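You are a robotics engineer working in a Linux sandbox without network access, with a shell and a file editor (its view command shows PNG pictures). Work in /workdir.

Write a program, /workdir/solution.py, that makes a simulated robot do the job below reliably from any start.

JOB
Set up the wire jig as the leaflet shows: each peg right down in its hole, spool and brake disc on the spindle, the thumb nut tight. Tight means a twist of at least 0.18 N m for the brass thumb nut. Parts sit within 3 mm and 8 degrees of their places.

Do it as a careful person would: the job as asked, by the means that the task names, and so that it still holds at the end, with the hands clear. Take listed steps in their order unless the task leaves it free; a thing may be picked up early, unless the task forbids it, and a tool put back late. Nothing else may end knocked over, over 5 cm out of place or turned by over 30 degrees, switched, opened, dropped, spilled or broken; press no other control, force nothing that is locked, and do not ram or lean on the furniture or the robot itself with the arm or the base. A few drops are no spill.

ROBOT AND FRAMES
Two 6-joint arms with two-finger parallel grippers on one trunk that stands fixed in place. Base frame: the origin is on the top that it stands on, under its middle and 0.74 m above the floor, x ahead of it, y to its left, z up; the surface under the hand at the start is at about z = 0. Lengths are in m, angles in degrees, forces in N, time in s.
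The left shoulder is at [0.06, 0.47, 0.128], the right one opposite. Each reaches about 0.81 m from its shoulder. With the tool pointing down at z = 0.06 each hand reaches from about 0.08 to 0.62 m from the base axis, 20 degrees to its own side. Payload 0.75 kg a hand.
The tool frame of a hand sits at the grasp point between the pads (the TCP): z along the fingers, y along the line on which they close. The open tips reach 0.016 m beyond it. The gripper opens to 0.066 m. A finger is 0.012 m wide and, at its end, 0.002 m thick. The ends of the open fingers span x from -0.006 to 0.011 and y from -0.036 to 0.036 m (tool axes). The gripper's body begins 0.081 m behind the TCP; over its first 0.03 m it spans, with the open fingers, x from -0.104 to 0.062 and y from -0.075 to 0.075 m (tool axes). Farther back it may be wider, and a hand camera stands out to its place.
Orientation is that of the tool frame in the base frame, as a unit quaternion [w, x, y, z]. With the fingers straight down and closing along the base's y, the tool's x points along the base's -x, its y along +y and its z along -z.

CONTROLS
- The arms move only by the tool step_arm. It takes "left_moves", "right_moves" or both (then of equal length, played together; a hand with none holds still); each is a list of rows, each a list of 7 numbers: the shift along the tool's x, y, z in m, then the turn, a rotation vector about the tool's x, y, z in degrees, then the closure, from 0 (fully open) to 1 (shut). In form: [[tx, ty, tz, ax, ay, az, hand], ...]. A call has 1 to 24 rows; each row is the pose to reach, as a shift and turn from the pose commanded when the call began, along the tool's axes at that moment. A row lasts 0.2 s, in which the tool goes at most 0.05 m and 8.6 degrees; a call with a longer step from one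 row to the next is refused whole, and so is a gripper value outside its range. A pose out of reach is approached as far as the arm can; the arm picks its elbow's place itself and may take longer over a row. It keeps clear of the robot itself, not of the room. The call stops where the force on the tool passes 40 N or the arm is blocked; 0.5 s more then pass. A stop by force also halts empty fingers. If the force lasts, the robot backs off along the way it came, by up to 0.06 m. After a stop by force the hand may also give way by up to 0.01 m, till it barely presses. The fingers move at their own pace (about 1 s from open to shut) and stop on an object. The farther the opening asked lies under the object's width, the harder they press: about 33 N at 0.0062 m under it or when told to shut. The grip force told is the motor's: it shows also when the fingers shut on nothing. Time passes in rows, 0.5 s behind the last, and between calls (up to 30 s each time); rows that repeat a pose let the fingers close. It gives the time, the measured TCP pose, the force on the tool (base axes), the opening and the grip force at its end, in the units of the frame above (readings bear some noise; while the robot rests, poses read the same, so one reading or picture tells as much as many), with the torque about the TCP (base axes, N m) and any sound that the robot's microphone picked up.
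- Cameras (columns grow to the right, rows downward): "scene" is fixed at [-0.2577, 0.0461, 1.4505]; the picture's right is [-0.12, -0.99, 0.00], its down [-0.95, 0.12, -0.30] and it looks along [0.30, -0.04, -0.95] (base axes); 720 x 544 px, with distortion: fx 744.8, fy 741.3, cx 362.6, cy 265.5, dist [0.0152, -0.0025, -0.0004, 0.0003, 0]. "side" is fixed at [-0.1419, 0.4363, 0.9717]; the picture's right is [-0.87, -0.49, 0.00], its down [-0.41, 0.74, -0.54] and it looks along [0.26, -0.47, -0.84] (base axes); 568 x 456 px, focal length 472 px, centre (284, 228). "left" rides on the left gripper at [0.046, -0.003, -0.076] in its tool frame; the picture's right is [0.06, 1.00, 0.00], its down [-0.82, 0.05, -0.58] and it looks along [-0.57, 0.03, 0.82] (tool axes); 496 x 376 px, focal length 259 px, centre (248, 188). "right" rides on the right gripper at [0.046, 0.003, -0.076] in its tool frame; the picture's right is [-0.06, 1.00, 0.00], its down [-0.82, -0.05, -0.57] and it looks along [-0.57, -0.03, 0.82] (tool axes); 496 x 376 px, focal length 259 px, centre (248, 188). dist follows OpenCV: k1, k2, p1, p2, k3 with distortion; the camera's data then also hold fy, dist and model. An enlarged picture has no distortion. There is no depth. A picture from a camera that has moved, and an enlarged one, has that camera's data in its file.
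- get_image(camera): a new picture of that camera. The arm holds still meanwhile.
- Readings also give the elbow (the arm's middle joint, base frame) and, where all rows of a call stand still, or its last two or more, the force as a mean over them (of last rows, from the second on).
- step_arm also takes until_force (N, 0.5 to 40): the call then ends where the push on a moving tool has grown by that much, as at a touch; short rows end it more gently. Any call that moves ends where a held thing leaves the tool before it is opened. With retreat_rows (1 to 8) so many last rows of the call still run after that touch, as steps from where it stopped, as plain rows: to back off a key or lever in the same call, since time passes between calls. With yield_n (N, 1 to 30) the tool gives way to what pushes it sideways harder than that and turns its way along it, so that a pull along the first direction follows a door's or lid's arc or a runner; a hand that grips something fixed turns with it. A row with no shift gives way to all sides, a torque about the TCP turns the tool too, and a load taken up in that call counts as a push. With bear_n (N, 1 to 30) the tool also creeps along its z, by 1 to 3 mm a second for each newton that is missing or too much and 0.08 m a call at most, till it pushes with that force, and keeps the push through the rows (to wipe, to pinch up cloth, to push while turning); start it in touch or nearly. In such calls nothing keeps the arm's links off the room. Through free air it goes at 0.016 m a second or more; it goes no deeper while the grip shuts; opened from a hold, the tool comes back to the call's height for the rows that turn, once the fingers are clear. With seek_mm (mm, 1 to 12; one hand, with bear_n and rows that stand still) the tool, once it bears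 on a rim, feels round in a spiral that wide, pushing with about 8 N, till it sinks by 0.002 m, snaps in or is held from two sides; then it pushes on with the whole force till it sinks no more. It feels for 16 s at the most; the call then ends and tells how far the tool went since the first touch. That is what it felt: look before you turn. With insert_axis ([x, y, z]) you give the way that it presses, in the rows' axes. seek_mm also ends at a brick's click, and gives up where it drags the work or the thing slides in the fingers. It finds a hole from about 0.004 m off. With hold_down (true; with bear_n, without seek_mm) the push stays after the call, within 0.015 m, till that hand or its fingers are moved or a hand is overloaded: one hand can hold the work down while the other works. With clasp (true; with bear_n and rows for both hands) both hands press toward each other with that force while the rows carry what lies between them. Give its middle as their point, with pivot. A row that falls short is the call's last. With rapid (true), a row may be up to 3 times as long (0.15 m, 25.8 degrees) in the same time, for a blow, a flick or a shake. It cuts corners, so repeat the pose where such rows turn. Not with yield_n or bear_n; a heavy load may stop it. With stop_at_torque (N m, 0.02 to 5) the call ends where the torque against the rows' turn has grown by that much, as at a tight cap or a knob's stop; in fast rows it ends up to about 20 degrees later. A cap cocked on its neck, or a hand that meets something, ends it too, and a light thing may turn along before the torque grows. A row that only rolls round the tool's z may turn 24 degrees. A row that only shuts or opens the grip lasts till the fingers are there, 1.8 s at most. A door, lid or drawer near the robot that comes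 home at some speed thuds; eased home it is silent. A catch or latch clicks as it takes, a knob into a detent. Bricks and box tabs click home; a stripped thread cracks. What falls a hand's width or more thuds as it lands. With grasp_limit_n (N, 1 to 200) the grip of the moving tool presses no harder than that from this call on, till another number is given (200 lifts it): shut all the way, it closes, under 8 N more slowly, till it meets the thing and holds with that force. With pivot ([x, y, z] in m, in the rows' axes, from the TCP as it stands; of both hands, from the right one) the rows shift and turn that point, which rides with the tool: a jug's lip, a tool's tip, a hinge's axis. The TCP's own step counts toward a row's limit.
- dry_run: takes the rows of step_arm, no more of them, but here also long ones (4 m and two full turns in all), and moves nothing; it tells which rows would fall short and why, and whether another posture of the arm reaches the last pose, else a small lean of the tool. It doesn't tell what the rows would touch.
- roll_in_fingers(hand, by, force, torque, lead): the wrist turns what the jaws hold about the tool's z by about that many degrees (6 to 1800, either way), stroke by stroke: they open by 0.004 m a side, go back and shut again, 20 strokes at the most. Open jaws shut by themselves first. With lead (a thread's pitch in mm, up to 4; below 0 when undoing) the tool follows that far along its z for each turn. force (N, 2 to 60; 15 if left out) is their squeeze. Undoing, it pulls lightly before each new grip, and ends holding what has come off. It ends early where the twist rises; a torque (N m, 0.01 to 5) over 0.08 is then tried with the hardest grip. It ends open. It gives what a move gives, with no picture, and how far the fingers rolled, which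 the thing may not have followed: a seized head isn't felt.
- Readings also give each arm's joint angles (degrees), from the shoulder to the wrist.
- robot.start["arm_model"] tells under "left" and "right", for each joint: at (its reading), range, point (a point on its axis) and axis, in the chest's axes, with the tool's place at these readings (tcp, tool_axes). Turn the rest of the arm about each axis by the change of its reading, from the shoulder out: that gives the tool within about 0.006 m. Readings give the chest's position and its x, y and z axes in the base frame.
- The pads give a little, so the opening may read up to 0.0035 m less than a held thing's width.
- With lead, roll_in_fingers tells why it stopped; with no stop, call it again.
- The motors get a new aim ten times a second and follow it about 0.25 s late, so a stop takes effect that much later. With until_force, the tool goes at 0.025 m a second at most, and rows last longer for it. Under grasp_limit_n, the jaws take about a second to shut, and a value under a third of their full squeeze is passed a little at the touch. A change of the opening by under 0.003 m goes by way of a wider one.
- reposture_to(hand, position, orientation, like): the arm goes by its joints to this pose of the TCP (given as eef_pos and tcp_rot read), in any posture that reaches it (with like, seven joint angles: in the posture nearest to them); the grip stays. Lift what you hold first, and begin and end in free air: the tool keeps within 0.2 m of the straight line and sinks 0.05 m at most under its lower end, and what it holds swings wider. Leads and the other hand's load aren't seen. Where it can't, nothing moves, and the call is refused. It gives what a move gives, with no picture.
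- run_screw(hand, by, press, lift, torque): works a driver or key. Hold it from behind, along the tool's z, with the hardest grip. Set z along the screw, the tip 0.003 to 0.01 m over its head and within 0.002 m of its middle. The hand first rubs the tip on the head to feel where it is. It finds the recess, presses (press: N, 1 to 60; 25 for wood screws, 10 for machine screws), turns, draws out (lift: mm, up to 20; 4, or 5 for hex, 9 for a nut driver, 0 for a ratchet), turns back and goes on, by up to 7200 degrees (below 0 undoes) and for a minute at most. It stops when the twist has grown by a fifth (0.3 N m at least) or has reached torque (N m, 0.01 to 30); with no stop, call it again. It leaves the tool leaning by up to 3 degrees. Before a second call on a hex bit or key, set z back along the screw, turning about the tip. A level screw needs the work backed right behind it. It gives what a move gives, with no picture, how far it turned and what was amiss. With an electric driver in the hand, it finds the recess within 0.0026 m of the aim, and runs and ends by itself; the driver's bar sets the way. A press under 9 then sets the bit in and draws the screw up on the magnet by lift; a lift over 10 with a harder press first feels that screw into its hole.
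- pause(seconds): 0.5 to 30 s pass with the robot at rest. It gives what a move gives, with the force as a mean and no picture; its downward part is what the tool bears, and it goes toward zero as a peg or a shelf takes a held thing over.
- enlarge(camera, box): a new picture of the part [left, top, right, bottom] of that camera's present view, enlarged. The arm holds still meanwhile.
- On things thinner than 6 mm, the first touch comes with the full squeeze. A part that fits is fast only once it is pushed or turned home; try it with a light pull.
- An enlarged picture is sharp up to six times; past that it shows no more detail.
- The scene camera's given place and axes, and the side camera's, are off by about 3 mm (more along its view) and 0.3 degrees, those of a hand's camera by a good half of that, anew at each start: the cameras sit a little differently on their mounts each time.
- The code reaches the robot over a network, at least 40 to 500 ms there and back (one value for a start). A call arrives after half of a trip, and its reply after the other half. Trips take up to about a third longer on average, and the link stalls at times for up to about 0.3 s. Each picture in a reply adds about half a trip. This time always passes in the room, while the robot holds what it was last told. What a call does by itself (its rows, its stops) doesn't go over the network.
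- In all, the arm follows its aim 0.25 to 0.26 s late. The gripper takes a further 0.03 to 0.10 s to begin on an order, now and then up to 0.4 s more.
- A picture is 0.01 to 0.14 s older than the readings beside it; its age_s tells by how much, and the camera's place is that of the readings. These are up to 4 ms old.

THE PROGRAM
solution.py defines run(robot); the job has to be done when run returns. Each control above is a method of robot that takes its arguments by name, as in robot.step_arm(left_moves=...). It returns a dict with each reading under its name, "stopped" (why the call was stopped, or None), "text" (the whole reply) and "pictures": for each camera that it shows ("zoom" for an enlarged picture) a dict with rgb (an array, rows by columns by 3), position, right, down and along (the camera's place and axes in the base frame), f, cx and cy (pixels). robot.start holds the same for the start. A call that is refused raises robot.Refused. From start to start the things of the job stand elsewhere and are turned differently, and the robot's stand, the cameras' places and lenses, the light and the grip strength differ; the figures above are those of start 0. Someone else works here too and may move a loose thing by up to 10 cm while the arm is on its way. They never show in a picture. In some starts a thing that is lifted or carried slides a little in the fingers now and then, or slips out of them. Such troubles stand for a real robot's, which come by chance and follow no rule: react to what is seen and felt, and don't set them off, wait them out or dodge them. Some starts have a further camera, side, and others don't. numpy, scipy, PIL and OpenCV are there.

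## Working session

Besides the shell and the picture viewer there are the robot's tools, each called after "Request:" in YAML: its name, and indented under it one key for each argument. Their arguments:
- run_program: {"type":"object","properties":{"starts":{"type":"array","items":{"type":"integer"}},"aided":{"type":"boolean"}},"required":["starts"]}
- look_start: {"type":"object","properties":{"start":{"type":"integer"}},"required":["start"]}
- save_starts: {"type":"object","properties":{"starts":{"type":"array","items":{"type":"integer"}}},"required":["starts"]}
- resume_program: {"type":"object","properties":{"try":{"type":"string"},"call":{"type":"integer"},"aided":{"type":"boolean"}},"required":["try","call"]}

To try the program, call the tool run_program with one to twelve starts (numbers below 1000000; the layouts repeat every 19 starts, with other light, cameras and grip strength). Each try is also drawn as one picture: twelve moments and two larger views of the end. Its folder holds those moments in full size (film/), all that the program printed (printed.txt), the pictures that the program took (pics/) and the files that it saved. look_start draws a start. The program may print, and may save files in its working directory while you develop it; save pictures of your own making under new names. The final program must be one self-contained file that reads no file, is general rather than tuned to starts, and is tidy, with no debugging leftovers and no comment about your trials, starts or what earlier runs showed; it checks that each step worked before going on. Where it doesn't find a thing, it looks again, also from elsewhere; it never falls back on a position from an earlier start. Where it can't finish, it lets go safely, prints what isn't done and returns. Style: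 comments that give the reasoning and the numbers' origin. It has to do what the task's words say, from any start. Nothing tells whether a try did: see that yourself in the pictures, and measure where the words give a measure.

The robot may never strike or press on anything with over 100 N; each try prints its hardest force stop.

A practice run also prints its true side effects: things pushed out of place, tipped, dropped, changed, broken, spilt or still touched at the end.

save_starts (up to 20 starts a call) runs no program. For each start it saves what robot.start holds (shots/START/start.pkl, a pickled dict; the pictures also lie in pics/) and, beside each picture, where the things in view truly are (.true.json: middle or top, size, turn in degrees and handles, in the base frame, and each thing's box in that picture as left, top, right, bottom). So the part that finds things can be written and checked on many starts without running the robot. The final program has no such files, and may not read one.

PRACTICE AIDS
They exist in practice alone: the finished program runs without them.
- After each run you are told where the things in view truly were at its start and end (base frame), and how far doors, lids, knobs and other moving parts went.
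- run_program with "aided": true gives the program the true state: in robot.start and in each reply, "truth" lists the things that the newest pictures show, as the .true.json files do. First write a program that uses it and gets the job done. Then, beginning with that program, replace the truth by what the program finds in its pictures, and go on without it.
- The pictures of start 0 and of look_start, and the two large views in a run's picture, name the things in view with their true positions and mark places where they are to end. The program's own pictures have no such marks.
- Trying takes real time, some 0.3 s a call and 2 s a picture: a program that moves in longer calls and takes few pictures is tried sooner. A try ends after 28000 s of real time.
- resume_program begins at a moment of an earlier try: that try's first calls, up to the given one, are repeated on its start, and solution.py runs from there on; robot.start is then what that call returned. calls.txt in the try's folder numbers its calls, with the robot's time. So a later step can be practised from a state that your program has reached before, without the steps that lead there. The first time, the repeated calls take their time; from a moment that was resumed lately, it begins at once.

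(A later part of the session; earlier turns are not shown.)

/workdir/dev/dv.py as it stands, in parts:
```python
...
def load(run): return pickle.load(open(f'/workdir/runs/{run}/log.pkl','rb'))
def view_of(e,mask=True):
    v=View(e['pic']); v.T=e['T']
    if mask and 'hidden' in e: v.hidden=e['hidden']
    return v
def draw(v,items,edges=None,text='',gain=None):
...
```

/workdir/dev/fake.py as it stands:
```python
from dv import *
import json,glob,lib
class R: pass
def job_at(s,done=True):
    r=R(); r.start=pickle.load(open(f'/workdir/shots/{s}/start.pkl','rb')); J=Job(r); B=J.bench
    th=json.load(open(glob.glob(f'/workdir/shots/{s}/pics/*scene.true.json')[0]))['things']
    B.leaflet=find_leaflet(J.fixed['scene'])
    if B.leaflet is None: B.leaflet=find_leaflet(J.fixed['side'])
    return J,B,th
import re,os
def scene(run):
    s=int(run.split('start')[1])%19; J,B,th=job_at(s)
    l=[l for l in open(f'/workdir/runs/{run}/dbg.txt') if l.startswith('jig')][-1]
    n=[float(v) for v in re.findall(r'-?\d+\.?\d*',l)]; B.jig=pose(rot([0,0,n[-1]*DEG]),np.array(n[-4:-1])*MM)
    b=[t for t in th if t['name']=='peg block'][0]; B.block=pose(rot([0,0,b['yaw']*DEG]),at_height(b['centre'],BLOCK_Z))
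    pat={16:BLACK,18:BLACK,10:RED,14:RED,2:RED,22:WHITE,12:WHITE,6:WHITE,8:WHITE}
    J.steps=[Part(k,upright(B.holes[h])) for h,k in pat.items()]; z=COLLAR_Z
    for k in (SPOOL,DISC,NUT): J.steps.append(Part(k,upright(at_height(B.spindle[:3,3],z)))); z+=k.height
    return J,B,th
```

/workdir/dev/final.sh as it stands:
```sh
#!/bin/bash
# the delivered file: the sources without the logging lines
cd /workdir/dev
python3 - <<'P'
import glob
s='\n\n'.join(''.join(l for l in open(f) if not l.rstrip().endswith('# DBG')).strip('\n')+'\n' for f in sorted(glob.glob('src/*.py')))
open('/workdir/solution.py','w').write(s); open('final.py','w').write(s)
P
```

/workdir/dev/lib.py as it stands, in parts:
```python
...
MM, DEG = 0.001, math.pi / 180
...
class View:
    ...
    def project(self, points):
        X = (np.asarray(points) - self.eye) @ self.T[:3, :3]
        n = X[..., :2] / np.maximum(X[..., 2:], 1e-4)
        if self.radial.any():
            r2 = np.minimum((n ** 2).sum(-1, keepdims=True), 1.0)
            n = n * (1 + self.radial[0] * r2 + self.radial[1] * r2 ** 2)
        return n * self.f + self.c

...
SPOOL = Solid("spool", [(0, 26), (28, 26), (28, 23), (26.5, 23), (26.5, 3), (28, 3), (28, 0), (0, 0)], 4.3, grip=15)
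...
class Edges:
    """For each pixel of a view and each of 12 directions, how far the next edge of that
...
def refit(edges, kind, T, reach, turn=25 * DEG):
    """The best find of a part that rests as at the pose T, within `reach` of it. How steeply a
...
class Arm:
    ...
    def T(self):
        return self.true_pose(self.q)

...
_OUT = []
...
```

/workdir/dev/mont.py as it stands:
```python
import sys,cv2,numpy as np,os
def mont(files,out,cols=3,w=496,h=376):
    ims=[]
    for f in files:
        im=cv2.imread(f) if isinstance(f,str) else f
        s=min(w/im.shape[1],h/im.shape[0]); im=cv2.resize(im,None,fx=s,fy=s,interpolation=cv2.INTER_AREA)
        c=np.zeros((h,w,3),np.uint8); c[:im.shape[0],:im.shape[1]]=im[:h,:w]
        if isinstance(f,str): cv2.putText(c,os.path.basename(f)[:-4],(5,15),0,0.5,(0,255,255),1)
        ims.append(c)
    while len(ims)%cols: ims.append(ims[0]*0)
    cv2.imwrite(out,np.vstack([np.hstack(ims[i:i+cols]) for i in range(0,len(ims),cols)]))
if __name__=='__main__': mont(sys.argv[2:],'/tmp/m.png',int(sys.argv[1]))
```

```bash
cd /workdir/runs; for s in 438 439 443 446; do echo == $s; grep -n "DROP\|identify\|^loose\|TROUBLE\|^plan.* -\?[0-9]*\.[0-9]* -\?[0-9]" 039_start$s/dbg.txt | cut -c1-330 | sed 's/\(bla\|red\|whi\|spa\)[0-9.]*([^)]*) *//g; s/\[[0-9. ]\{60,\}\]/[..]/' | uniq -f1 | awk '/DROP/{c=0} c++<12' | head -64; done; cd ../dev;  cat > b22.py <<'P'
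from dv import *
ims=[]
for run in ('039_start438','039_start439'):
    L=load(run); P=[e for e in L if e['kind']=='pic' and e.get('part')=='thumb nut' and e['tag']=='locate']
    print(run,[(round(e['time']),e['guess'][:3,3].round(3),e['guess'][2,2].round(1)) for e in P])
    for e in P[1:4]: ims.append(draw(view_of(e),[],text=run[-3:]+' %.0f'%e['time']))
    ims+= [np.zeros((376,496,3),np.uint8)]*(-len(ims)%3)
mont(ims,'/tmp/m.png',3)
P
python3 b22.py
```

```text
== 438
10:loose spo0.73(60,-326,1) thu0.71(326,-279,1) bra0.62(253,-236,1) 
18:identify spool [..] [ 0.43 -0.29  0.  ] 1.00 -0.00
20:plan right spool 2.75 -40.00
24:DROP spool side [ 260.3 -350.4   28. ]
25:TROUBLE (test) spool side 
35:loose thu0.71(326,-279,1) bra0.61(253,-236,1)
40:loose thu0.71(326,-279,1) bra0.61(253,-236,1) spo0.47(252,-340,0)
41:identify spool [..] [-0.33  0.16 -0.  ] 0.00 28.00
52:loose thu0.71(326,-279,1) bra0.61(253,-236,1)
68:TROUBLE no spool is to be found 
78:loose thu0.71(326,-279,1) bra0.58(246,-229,1)
83:loose thu0.71(326,-279,1) bra0.58(246,-229,1) spo0.45(251,-341,0)
84:identify spool [..] [0.26 0.67 0.  ] 0.00 28.00
86:plan right spool 2.89 -40.00
90:DROP spool lean [ 116.25 -141.35   16.  ]
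91:TROUBLE (test) spool lean 
101:loose thu0.72(326,-279,1) bra0.61(253,-236,1) spo0.56(115,-143,1) 
102:identify spool [..] [0.89 0.33 0.15] 0.93 9.15
104:plan right spool 0.98 -16.00
115:identify brake disc [..] [-0.   -0.28  0.  ] 1.00 -0.00
117:plan right brake disc 0.27 -0.00
121:DROP brake disc lean [ 116.8  -121.72   16.  ]
122:TROUBLE (test) brake disc lean 
132:loose thu0.72(326,-279,1) bra0.52(114,-123,1) 
133:identify brake disc [..] [0.97 1.42 0.71] 0.90 7.43
135:plan right brake disc 1.27 -0.00
146:identify thumb nut [0.65 0.65 0.29] [-1.34  0.87  0.  ] 1.00 -0.00
148:plan right thumb nut 0.06 -0.00
152:DROP thumb nut lean [ 323.46 -161.78   16.  ]
153:TROUBLE (test) thumb nut lean 
163:loose 
178:loose thu0.37(68,266,0) 
179:identify thumb nut [0.1  0.06 0.08 0.09 0.12 0.14 0.12 0.08 0.07 0.08 0.09 0.11 0.11 0.09 0.11 0.1  0.05 0.   0.22 0.14 0.1  0.04 0.06 0.07 0.09 0.   0.08 0.08 0.04 0.15 0.15 0.12 0.14 0.07 0.08 0.16 0.11 0.07 0.11
185:loose thu0.42(142,1,0) thu0.40(142,-31,0) thu0.37(134,61,0) 
186:identify thumb nut [0.04 0.09 0.02 0.04 0.02 0.05 0.04 0.11 0.07 0.02 0.11 0.1  0.08 0.03 0.03 0.08 0.08 0.07 0.07 0.09 0.11 0.09 0.07 0.07 0.07 0.09 0.07 0.06 0.09 0.02 0.06 0.09 0.07 0.02 0.06 0.01 0.09 0.02 0.09
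188:identify thumb nut [0.   0.07 0.02 0.04 0.02 0.07 0.04 0.06 0.04 0.   0.   0.12 0.07 0.02 0.02 0.06 0.06 0.02 0.03 0.08 0.11 0.08 0.07 0.06 0.03 0.05 0.04 0.06 0.1  0.04 0.07 0.1  0.03 0.02 0.07 0.12 0.04 0.02 0.11
190:identify thumb nut [0.05 0.14 0.12 0.14 0.   0.06 0.09 0.   0.   0.03 0.09 0.1  0.   0.13 0.   0.12 0.09 0.09 0.   0.   0.   0.14 0.13 0.   0.   0.11 0.   0.15 0.13 0.05 0.   0.   0.   0.07 0.02 0.09 0.07 0.11 0.11
196:loose 
197:TROUBLE no thumb nut is to be found 
207:loose thu0.37(70,281,0) 
== 439
10:loose spo0.74(139,-302,1) bra0.71(313,-252,1) thu0.70(295,-360,1) 
18:identify spool [0.7 0.7] [0.73 0.69 0.  ] 1.00 -0.00
20:plan right spool 2.62 -40.00
24:DROP spool side [147.04 -49.07  28.  ]
25:TROUBLE (test) spool side 
35:loose bra0.69(312,-252,1) thu0.68(295,-360,1) spo0.56(140,-61,0) 
36:identify spool [..] [-0.22 -0.78  0.  ] 0.00 28.00
37:plan left spool 3.15 -40.00
38:plan right spool 4.05 50.00
48:DROP spool lean [ 219.  -119.3   16. ]
49:TROUBLE (test) spool lean 
59:loose spo0.71(211,-123,1) bra0.70(313,-252,1) thu0.69(295,-360,1) 
60:identify spool [0.61 0.2 ] [ 0.52 -0.86 -5.84] 0.94 8.17
62:plan right spool 0.81 -0.00
73:identify brake disc [0.65 0.65] [-0.16  1.32  0.  ] 1.00 -0.00
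75:plan right brake disc 0.25 -0.00
79:DROP brake disc lean [ 222.24 -129.96   16.  ]
80:TROUBLE (test) brake disc lean 
90:loose thu0.68(295,-360,1) bra0.56(220,-131,1)
91:identify brake disc [0.41 0.17 0.21 0.13 0.14 0.27 0.18 0.09 0.17 0.23 0.09 0.16 0.   0.16 0.34 0.48 0.37 0.3  0.23 0.13 0.15 0.18 0.32 0.38 0.39 0.23 0.24 0.11 0.13 0.23 0.12 0.   0.15 0.15 0.18 0.07 0.   0.   0.31
94:plan right brake disc 1.74 -0.00
105:identify thumb nut [0.65 0.65 0.28] [0.31 2.16 0.  ] 1.00 -0.00
107:plan right thumb nut 0.14 -0.00
111:DROP thumb nut lean [ 423.58 -167.27   16.  ]
112:TROUBLE (test) thumb nut lean 
122:loose thu0.45(437,-168,0) thu0.40(237,-168,0) thu0.39(401,76,0) thu0.36(245,26,0)
123:identify thumb nut [0.04 0.   0.09 0.11 0.07 0.05 0.04 0.   0.   0.12 0.03 0.   0.09 0.08 0.12 0.11 0.1  0.08 0.11 0.1  0.05 0.09 0.11 0.12 0.   0.1  0.   0.11 0.   0.06 0.07 0.   0.03 0.04 0.02 0.09 0.08 0.08 0.12
125:identify thumb nut [..] [-0.67  0.87  0.  ] 0.00 14.00
126:identify thumb nut [..] [-8.32 -2.05 -3.57] 0.63 19.03
127:identify thumb nut [..] [-1.4   3.63 -7.6 ] 0.89 13.19
132:loose thu0.46(243,6,0) thu0.39(243,-57,0) thu0.37(242,56,0)
133:identify thumb nut [0.08 0.12 0.07 0.02 0.02 0.07 0.09 0.11 0.05 0.07 0.08 0.1  0.08 0.03 0.02 0.03 0.07 0.06 0.08 0.06 0.07 0.09 0.02 0.06 0.09 0.05 0.02 0.09 0.1  0.04 0.08 0.12 0.05 0.03 0.07 0.12 0.   0.04 0.08
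135:identify thumb nut [0.09 0.05 0.01 0.08 0.01 0.09 0.07 0.11 0.07 0.02 0.06 0.1  0.04 0.02 0.08 0.08 0.   0.   0.07 0.   0.08 0.09 0.06 0.08 0.01 0.09 0.02 0.03 0.07 0.02 0.09 0.12 0.05 0.02 0.09 0.11 0.07 0.03 0.15
137:identify thumb nut [0.14 0.13 0.09 0.13 0.12 0.13 0.08 0.11 0.14 0.03 0.08 0.1  0.1  0.24 0.15 0.12 0.13 0.12 0.13 0.12 0.09 0.14 0.14 0.14 0.11 0.13 0.13 0.15 0.11 0.07 0.08 0.05 0.13 0.12 0.09 0.12 0.12 0.13 0.12
143:loose thu0.38(268,309,0) thu0.36(333,216,0)
== 443
10:loose thu0.77(219,-210,1) spo0.71(175,-122,1) bra0.65(329,-164,1) 
18:identify spool [0.62 0.62] [-0.25  0.98  0.  ] 1.00 -0.00
22:plan right spool 2.89 50.00
26:DROP spool side [ 333.65 -311.45   28.  ]
27:TROUBLE (test) spool side 
37:loose thu0.77(219,-210,1) spo0.66(321,-304,0) bra0.66(329,-164,1) 
38:identify spool [..] [-0.04  2.41 -0.  ] 0.00 28.00
43:loose thu0.77(219,-210,1) bra0.66(329,-164,1) spo0.50(320,-303,0) 
44:identify spool [..] [1.41 0.07 0.  ] 0.00 28.00
46:plan right spool 3.02 -40.00
50:DROP spool lean [116.32 -56.44  16.  ]
51:TROUBLE (test) spool lean 
61:loose thu0.76(219,-210,1) spo0.65(116,-57,1) bra0.65(329,-164,1) 
62:identify spool [..] [1.28 1.4  3.08] 0.93 9.10
63:plan left spool 1.00 -0.00
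64:plan right spool 0.95 -8.00
75:identify brake disc [0.56 0.56] [-1.28  1.44  0.  ] 1.00 -0.00
77:plan right brake disc 0.27 -0.00
81:DROP brake disc lean [119.01 -24.37  16.  ]
82:TROUBLE (test) brake disc lean 
92:loose thu0.76(219,-210,1) bra0.50(119,-25,1)
93:identify brake disc [..] [ 0.83 -0.46  2.82] 0.89 9.73
94:plan left brake disc 2.03 -16.00
95:plan right brake disc 1.59 -16.00
106:identify thumb nut [0.67 0.67 0.29] [0.31 2.34 0.  ] 1.00 -0.00
108:plan right thumb nut 0.05 -0.00
111:TROUBLE the right arm was stopped: stopped in row 1 (right hand): the held thing left the tool; the commanded pose is now the measured one 
121:loose thu0.76(219,-210,1) 
122:identify thumb nut [0.66 0.66 0.27] [0.71 2.72 0.  ] 1.00 -0.00
124:plan right thumb nut 0.04 -0.00
== 446
10:loose spo0.74(99,-260,1) thu0.68(325,-346,1) bra0.66(276,-249,1) 
18:identify spool [0.57 0.57] [0.33 0.36 0.  ] 1.00 -0.00
20:plan right spool 0.05 -0.00
24:DROP spool lean [ 258.56 -188.97   16.  ]
25:TROUBLE (test) spool lean 
35:loose thu0.67(325,-346,1) bra0.64(277,-249,1) spo0.61(258,-191,1) 
36:identify spool [0.59 0.16] [-0.87  0.59  2.09] 0.91 9.95
42:plan right spool 2.16 -40.00
46:TROUBLE the right arm fell short 
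53:identify spool [..] [ 1.04  1.87 -0.52] 0.00 28.00
59:plan right spool 0.81 90.00
61:plan right spool 3.89 50.00
63:plan right spool 3.90 50.00
65:plan right spool 1.14 -90.00
71:plan right spool 0.89 -90.00
140:DROP brake disc lean [ 328.46 -120.19   16.  ]
141:TROUBLE (test) brake disc lean 
151:loose thu0.67(325,-346,1) 
167:loose thu0.77(325,-347,1) 
177:loose thu0.77(325,-347,1) bra0.55(332,-123,1)
178:identify brake disc [..] [ 0.47  1.31 -2.7 ] 0.84 6.73
180:plan right brake disc 1.85 -8.00
191:identify thumb nut [0.59 0.59 0.28] [-0.38  0.01  0.  ] 1.00 0.00
193:plan right thumb nut 0.06 -0.00
197:DROP thumb nut lean [ 295.51 -183.69   16.  ]
198:TROUBLE (test) thumb nut lean 
208:loose thu0.40(294,-183,0) thu0.37(142,-176,0)
209:identify thumb nut [0.13 0.23 0.16 0.21 0.18 0.17 0.17 0.14 0.17 0.17 0.2  0.19 0.07 0.18 0.2  0.15 0.33 0.32 0.34 0.42 0.31 0.2  0.17 0.17 0.21 0.23 0.22 0.28 0.25 0.14 0.12 0.15 0.1  0.19 0.17 0.14 0.13 0.16 0.1
211:identify thumb nut [0.11 0.11 0.14 0.09 0.12 0.   0.   0.13 0.09 0.1  0.05 0.15 0.15 0.1  0.12 0.11 0.07 0.13 0.15 0.09 0.11 0.11 0.11 0.14 0.17 0.18 0.16 0.14 0.15 0.13 0.   0.07 0.1  0.1  0.02 0.13 0.13 0.09 0.13
217:loose thu0.54(295,-188,1)
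218:identify thumb nut [..] [0.97 0.6  1.54] 0.61 6.34
222:plan right thumb nut 1.56 -8.00
226:identify thumb nut [0.64 0.64 0.25] [1.25 0.94 0.  ] 1.00 0.00
228:plan right thumb nut 0.05 -0.00
039_start438 [(543, array([ 0.33, -0.28, -0.  ]), np.float64(1.0)), (642, array([0.07, 0.27, 0.04]), np.float64(0.0)), (664, array([0.14, 0.  , 0.04]), np.float64(0.0)), (678, array([ 0.14, -0.03,  0.04]), np.float64(0.0)), (691, array([0.13, 0.06, 0.03]), np.float64(0.0)), (753, array([0.07, 0.29, 0.04]), np.float64(0.0)), (834, array([0.3 , 0.08, 0.03]), np.float64(0.0)), (915, array([ 0.41, -0.26,  0.01]), np.float64(0.0)), (963, array([ 0.14, -0.03,  0.04]), np.float64(0.0)), (983, array([0.14, 0.  , 0.04]), np.float64(0.0)), (991, array([0.1 , 0.15, 0.01]), np.float64(0.0)), (1104, array([ 0.14, -0.03,  0.04]), np.float64(0.0)), (1124, array([0.14, 0.  , 0.04]), np.float64(0.0)), (1155, array([ 0.13, -0.18,  0.03]), np.float64(0.0))]
039_start439 [(426, array([ 0.29, -0.36, -0.  ]), np.float64(1.0)), (492, array([0.25, 0.03, 0.04]), np.float64(0.0)), (504, array([ 0.43, -0.17,  0.01]), np.float64(0.0)), (513, array([ 0.24, -0.17,  0.03]), np.float64(0.0)), (523, array([0.4 , 0.07, 0.03]), np.float64(0.0)), (543, array([0.24, 0.01, 0.04]), np.float64(0.0)), (557, array([ 0.24, -0.06,  0.04]), np.float64(0.0)), (571, array([0.23, 0.06, 0.04]), np.float64(0.0)), (593, array([0.27, 0.31, 0.04]), np.float64(0.0)), (605, array([0.34, 0.22, 0.04]), np.float64(0.0)), (626, array([0.25, 0.32, 0.01]), np.float64(0.0)), (635, array([0.15, 0.24, 0.04]), np.float64(0.0)), (719, array([0.25, 0.03, 0.04]), np.float64(0.0)), (736, array([ 0.43, -0.17,  0.01]), np.float64(0.0)), (781, array([ 0.25, -0.09,  0.04]), np.float64(0.0)), (794, array([0.25, 0.03, 0.04]), np.float64(0.0)), (808, array([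 0.43, -0.17,  0.01]), np.float64(0.0)), (833, array([ 0.43, -0.17,  0.01]), np.float64(0.0)), (879, array([0.25, 0.  , 0.04]), np.float64(0.0)), (896, array([ 0.25, -0.09,  0.04]), np.float64(0.0)), (908, array([ 0.43, -0.17,  0.01]), np.float64(0.0))]
```

View /tmp/m.png

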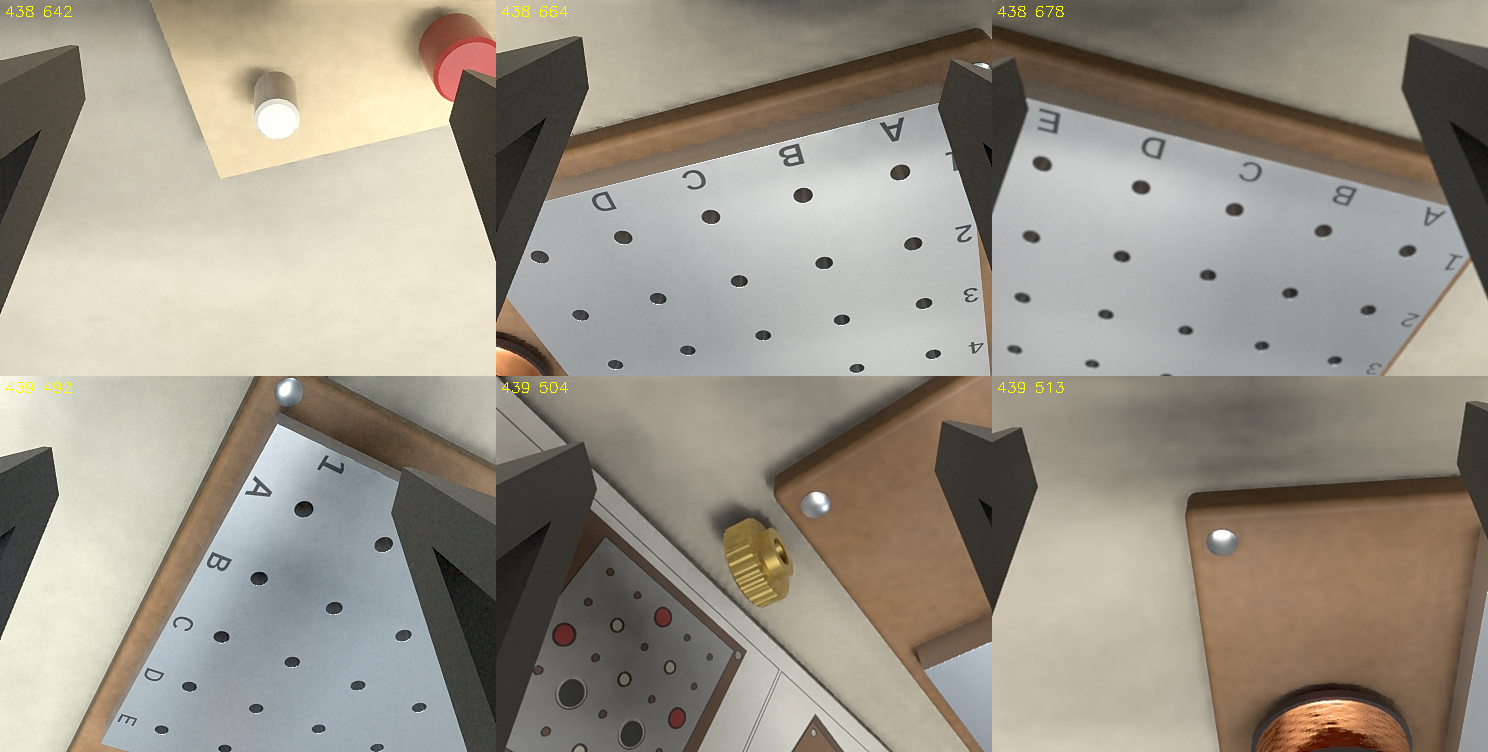

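```bash
cd /workdir/runs; sed -n 36,140p 039_start446/dbg.txt | cut -c1-150 | grep -v "^dab\|^block" | head -70; cd ../dev; cat > b23.py <<'P'
from fake import *
import time
lib._OUT.append(open('/dev/null','w'))
ims=[]
for run in ('038_start422','039_start437','039_start438','039_start439','039_start441','039_start443','039_start446'):
    L=load(run); P=[e for e in L if e['kind']=='pic' and e.get('part')=='spool' and e['tag']=='locate' and abs(e['guess'][2,2])<.1]
    for e in P[:2]:
        v=view_of(e); T=e['guess']; E=Edges(v,np.clip(0.25*MM*v.f[0]/np.linalg.norm(T[:3,3]-v.eye),1.2,2.2))
        p=refit(E,SPOOL,T,.014); print(run,round(p.score,2))
        w=draw(v,[(SPOOL,p.T)],E,'%s %.2f'%(run[-3:],p.score)); u=v.project(p.middle).astype(int); ims.append(w[max(0,u[1]-110):u[1]+110,max(0,u[0]-110):u[0]+110])
mont([cv2.resize(i,(400,400)) for i in ims[:8]],'/tmp/m.png',4,400,400)
P
python3 b23.py
```

```text
identify spool [0.59 0.16] [-0.87  0.59  2.09] 0.91 9.95
plan left spool 9.00 None
plan right spool 9.00 None
plan left spool 9.00 None
plan right spool 9.00 None
plan left spool 9.00 None
plan right spool 2.16 -40.00
refit 0.84 [-0.22 -0.46  0.45]
at grasp [-0.32 -0.92 -0.47]
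hold 0.74 [ 0.54 -0.06  0.84] -37.15 53.80
TROUBLE the right arm fell short 
hold 0.76 [-0.08 -0.05 -0.42] -38.19 53.80
== spool 2 196.10
sight [-0.12 -0.16  0.41] [-0.06 -0.15  0.4 ]
seated spool 0.02 [-0.13 -0.05  0.05] 0.02 [-0.01  0.1   9.59] False 205.60
sight [0.75 0.05 0.26] [0.55 0.04 0.23]
seated spool 0.02 [ 0.07 -0.07 -0.3 ] 0.02 [-0.14  0.09 11.  ] False 212.10
identify spool [0.44 0.16 0.16 0.07 0.49 0.45 0.16 0.06 0.48 0.54 0.17 0.21 0.19 0.12 0.08 0.15 0.26 0.22 0.16 0.2  0.23 0.12 0.   0.14 0.   0.  ] [ 1
plan left spool 9.00 None
plan right spool 9.00 None
plan left spool 9.00 None
plan right spool 9.00 None
plan left spool 9.00 None
plan right spool 0.81 90.00
plan left spool 9.00 None
plan right spool 3.89 50.00
plan left spool 9.00 None
plan right spool 3.90 50.00
plan left spool 9.00 None
plan right spool 1.14 -90.00
plan left spool 9.00 None
plan right spool 9.00 None
plan left spool 9.00 None
plan right spool 9.00 None
plan left spool 9.00 None
plan right spool 0.89 -90.00
plan left spool 9.00 None
plan right spool 9.00 None
plan left spool 9.00 None
plan right spool 9.00 None
plan left spool 9.00 None
plan right spool 0.64 -90.00
plan left spool 9.00 None
plan right spool 2.89 -40.00
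plan left spool 9.00 None
plan right spool 3.18 -40.00
plan left spool 9.00 None
plan right spool 0.39 -90.00
plan left spool 9.00 None
plan right spool 2.83 -40.00
plan left spool 9.00 None
plan right spool 3.12 -40.00
plan left spool 9.00 None
plan right spool 1.56 90.00
plan left spool 9.00 None
plan right spool 2.68 -40.00
plan left spool 9.00 None
plan right spool 2.97 -40.00
plan left spool 9.00 None
plan right spool 0.68 -90.00
plan left spool 9.00 None
plan right spool 2.88 -40.00
plan left spool 9.00 None
plan right spool 3.17 -40.00
plan left spool 9.00 None
plan right spool 0.93 -90.00
plan left spool 9.00 None
plan right spool 3.17 50.00
plan left spool 9.00 None
plan right spool 3.18 50.00
038_start422 0.52
039_start437 0.65
039_start438 0.15
039_start438 0.53
039_start439 0.57
039_start441 0.7
039_start443 0.07
039_start443 0.59
039_start446 0.44
039_start446 0.49
```

View /tmp/m.png

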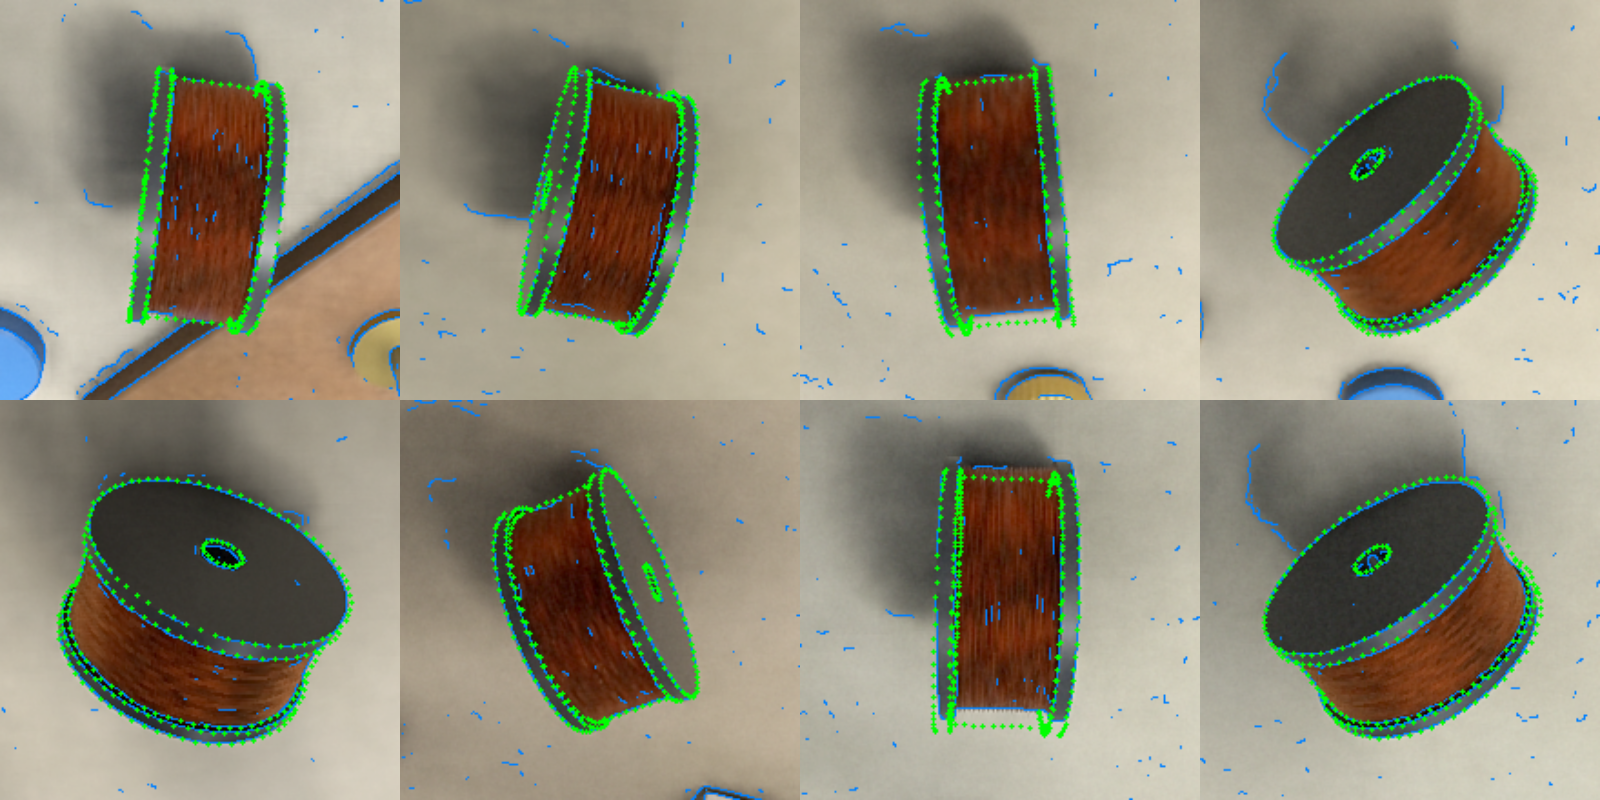

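```bash
cd /workdir/dev; cp -r src src_040; ./final.sh; cd /workdir; grep -n "dbg\|TAG\|LOG\|DBG\|IGNORE\|COL\[" solution.py; awk 'length>120{print FILENAME": "FNR}' solution.py; python3 -c "import solution"; diff dev/good_037.py solution.py
```

```text
666,669c666,669
<     """Poses of a tipped part. The black peg is so wide that it also rests on its pin and its
<     rim, which lie 11 mm apart along it and 10 mm across: at 48 degrees."""
<     return [lying(kind, 2 * math.pi * k / ways, place, tilt * DEG)
<             for tilt in ((90, 48) if kind is BLACK else (90,)) for k in range(ways)]
---
>     """Poses of a tipped part. The black peg is so wide that it also rests on its pin and its rim,
>     which lie 11 mm apart along it and 10 mm across: at 48 degrees. A flat part may lean on an edge."""
>     tilts = (90, 48) if kind is BLACK else (90,) if kind in PEGS else (90, 42, 20)
>     return [lying(kind, 2 * math.pi * k / ways, place, tilt * DEG) for tilt in tilts for k in range(ways)]
679,680c679,681
<         if {BLACK: grey and light < 1.0, SPOOL: grey and light < 1.2, OTHER_SPOOL: grey and light < 1.2,
<                 WHITE: grey and light > 0.35, RED: r > 1.3 * g and b > 0.65 * g, DISC: b > 1.2 * r,
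---
>         flange, wire = grey and light < 1.2, tipped(T) and r > 1.3 * b
>         if {BLACK: grey and light < 1.0, WHITE: grey and light > 0.35, RED: r > 1.3 * g and b > 0.65 * g,
>                 SPOOL: flange or wire, OTHER_SPOOL: flange, DISC: b > 1.2 * r,
687,689c688,693
<     """The best find of a part that rests as at the pose T, within `reach` of it."""
<     score, T = edges.fit(kind.shown(T), T, [reach, reach, 0, 0, 0, turn * tipped(T)])
<     return Part(kind, T, score * coloured_like(edges.view, kind, T))
---
>     """The best find of a part that rests as at the pose T, within `reach` of it. How steeply a
>     part leans is fitted too; that freedom makes a chance match likelier, so it costs a tenth."""
>     leaning = kind not in PEGS and 0.1 < T[2, 2] < 0.999
>     slant = 12 * DEG * leaning
>     score, T = edges.fit(kind.shown(T), T, [reach, reach, slant * kind.radius, slant, slant, turn * tipped(T)])
>     return Part(kind, T, score * (1 - 0.1 * leaning) * coloured_like(edges.view, kind, T))
1890,1891c1894,1895
<         """Up to four attempts at a step, each from what is then seen at its seat."""
<         for attempt in range(4):
---
>         """Up to six attempts at a step, each from what is then seen at its seat."""
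>         for attempt in range(6):
```

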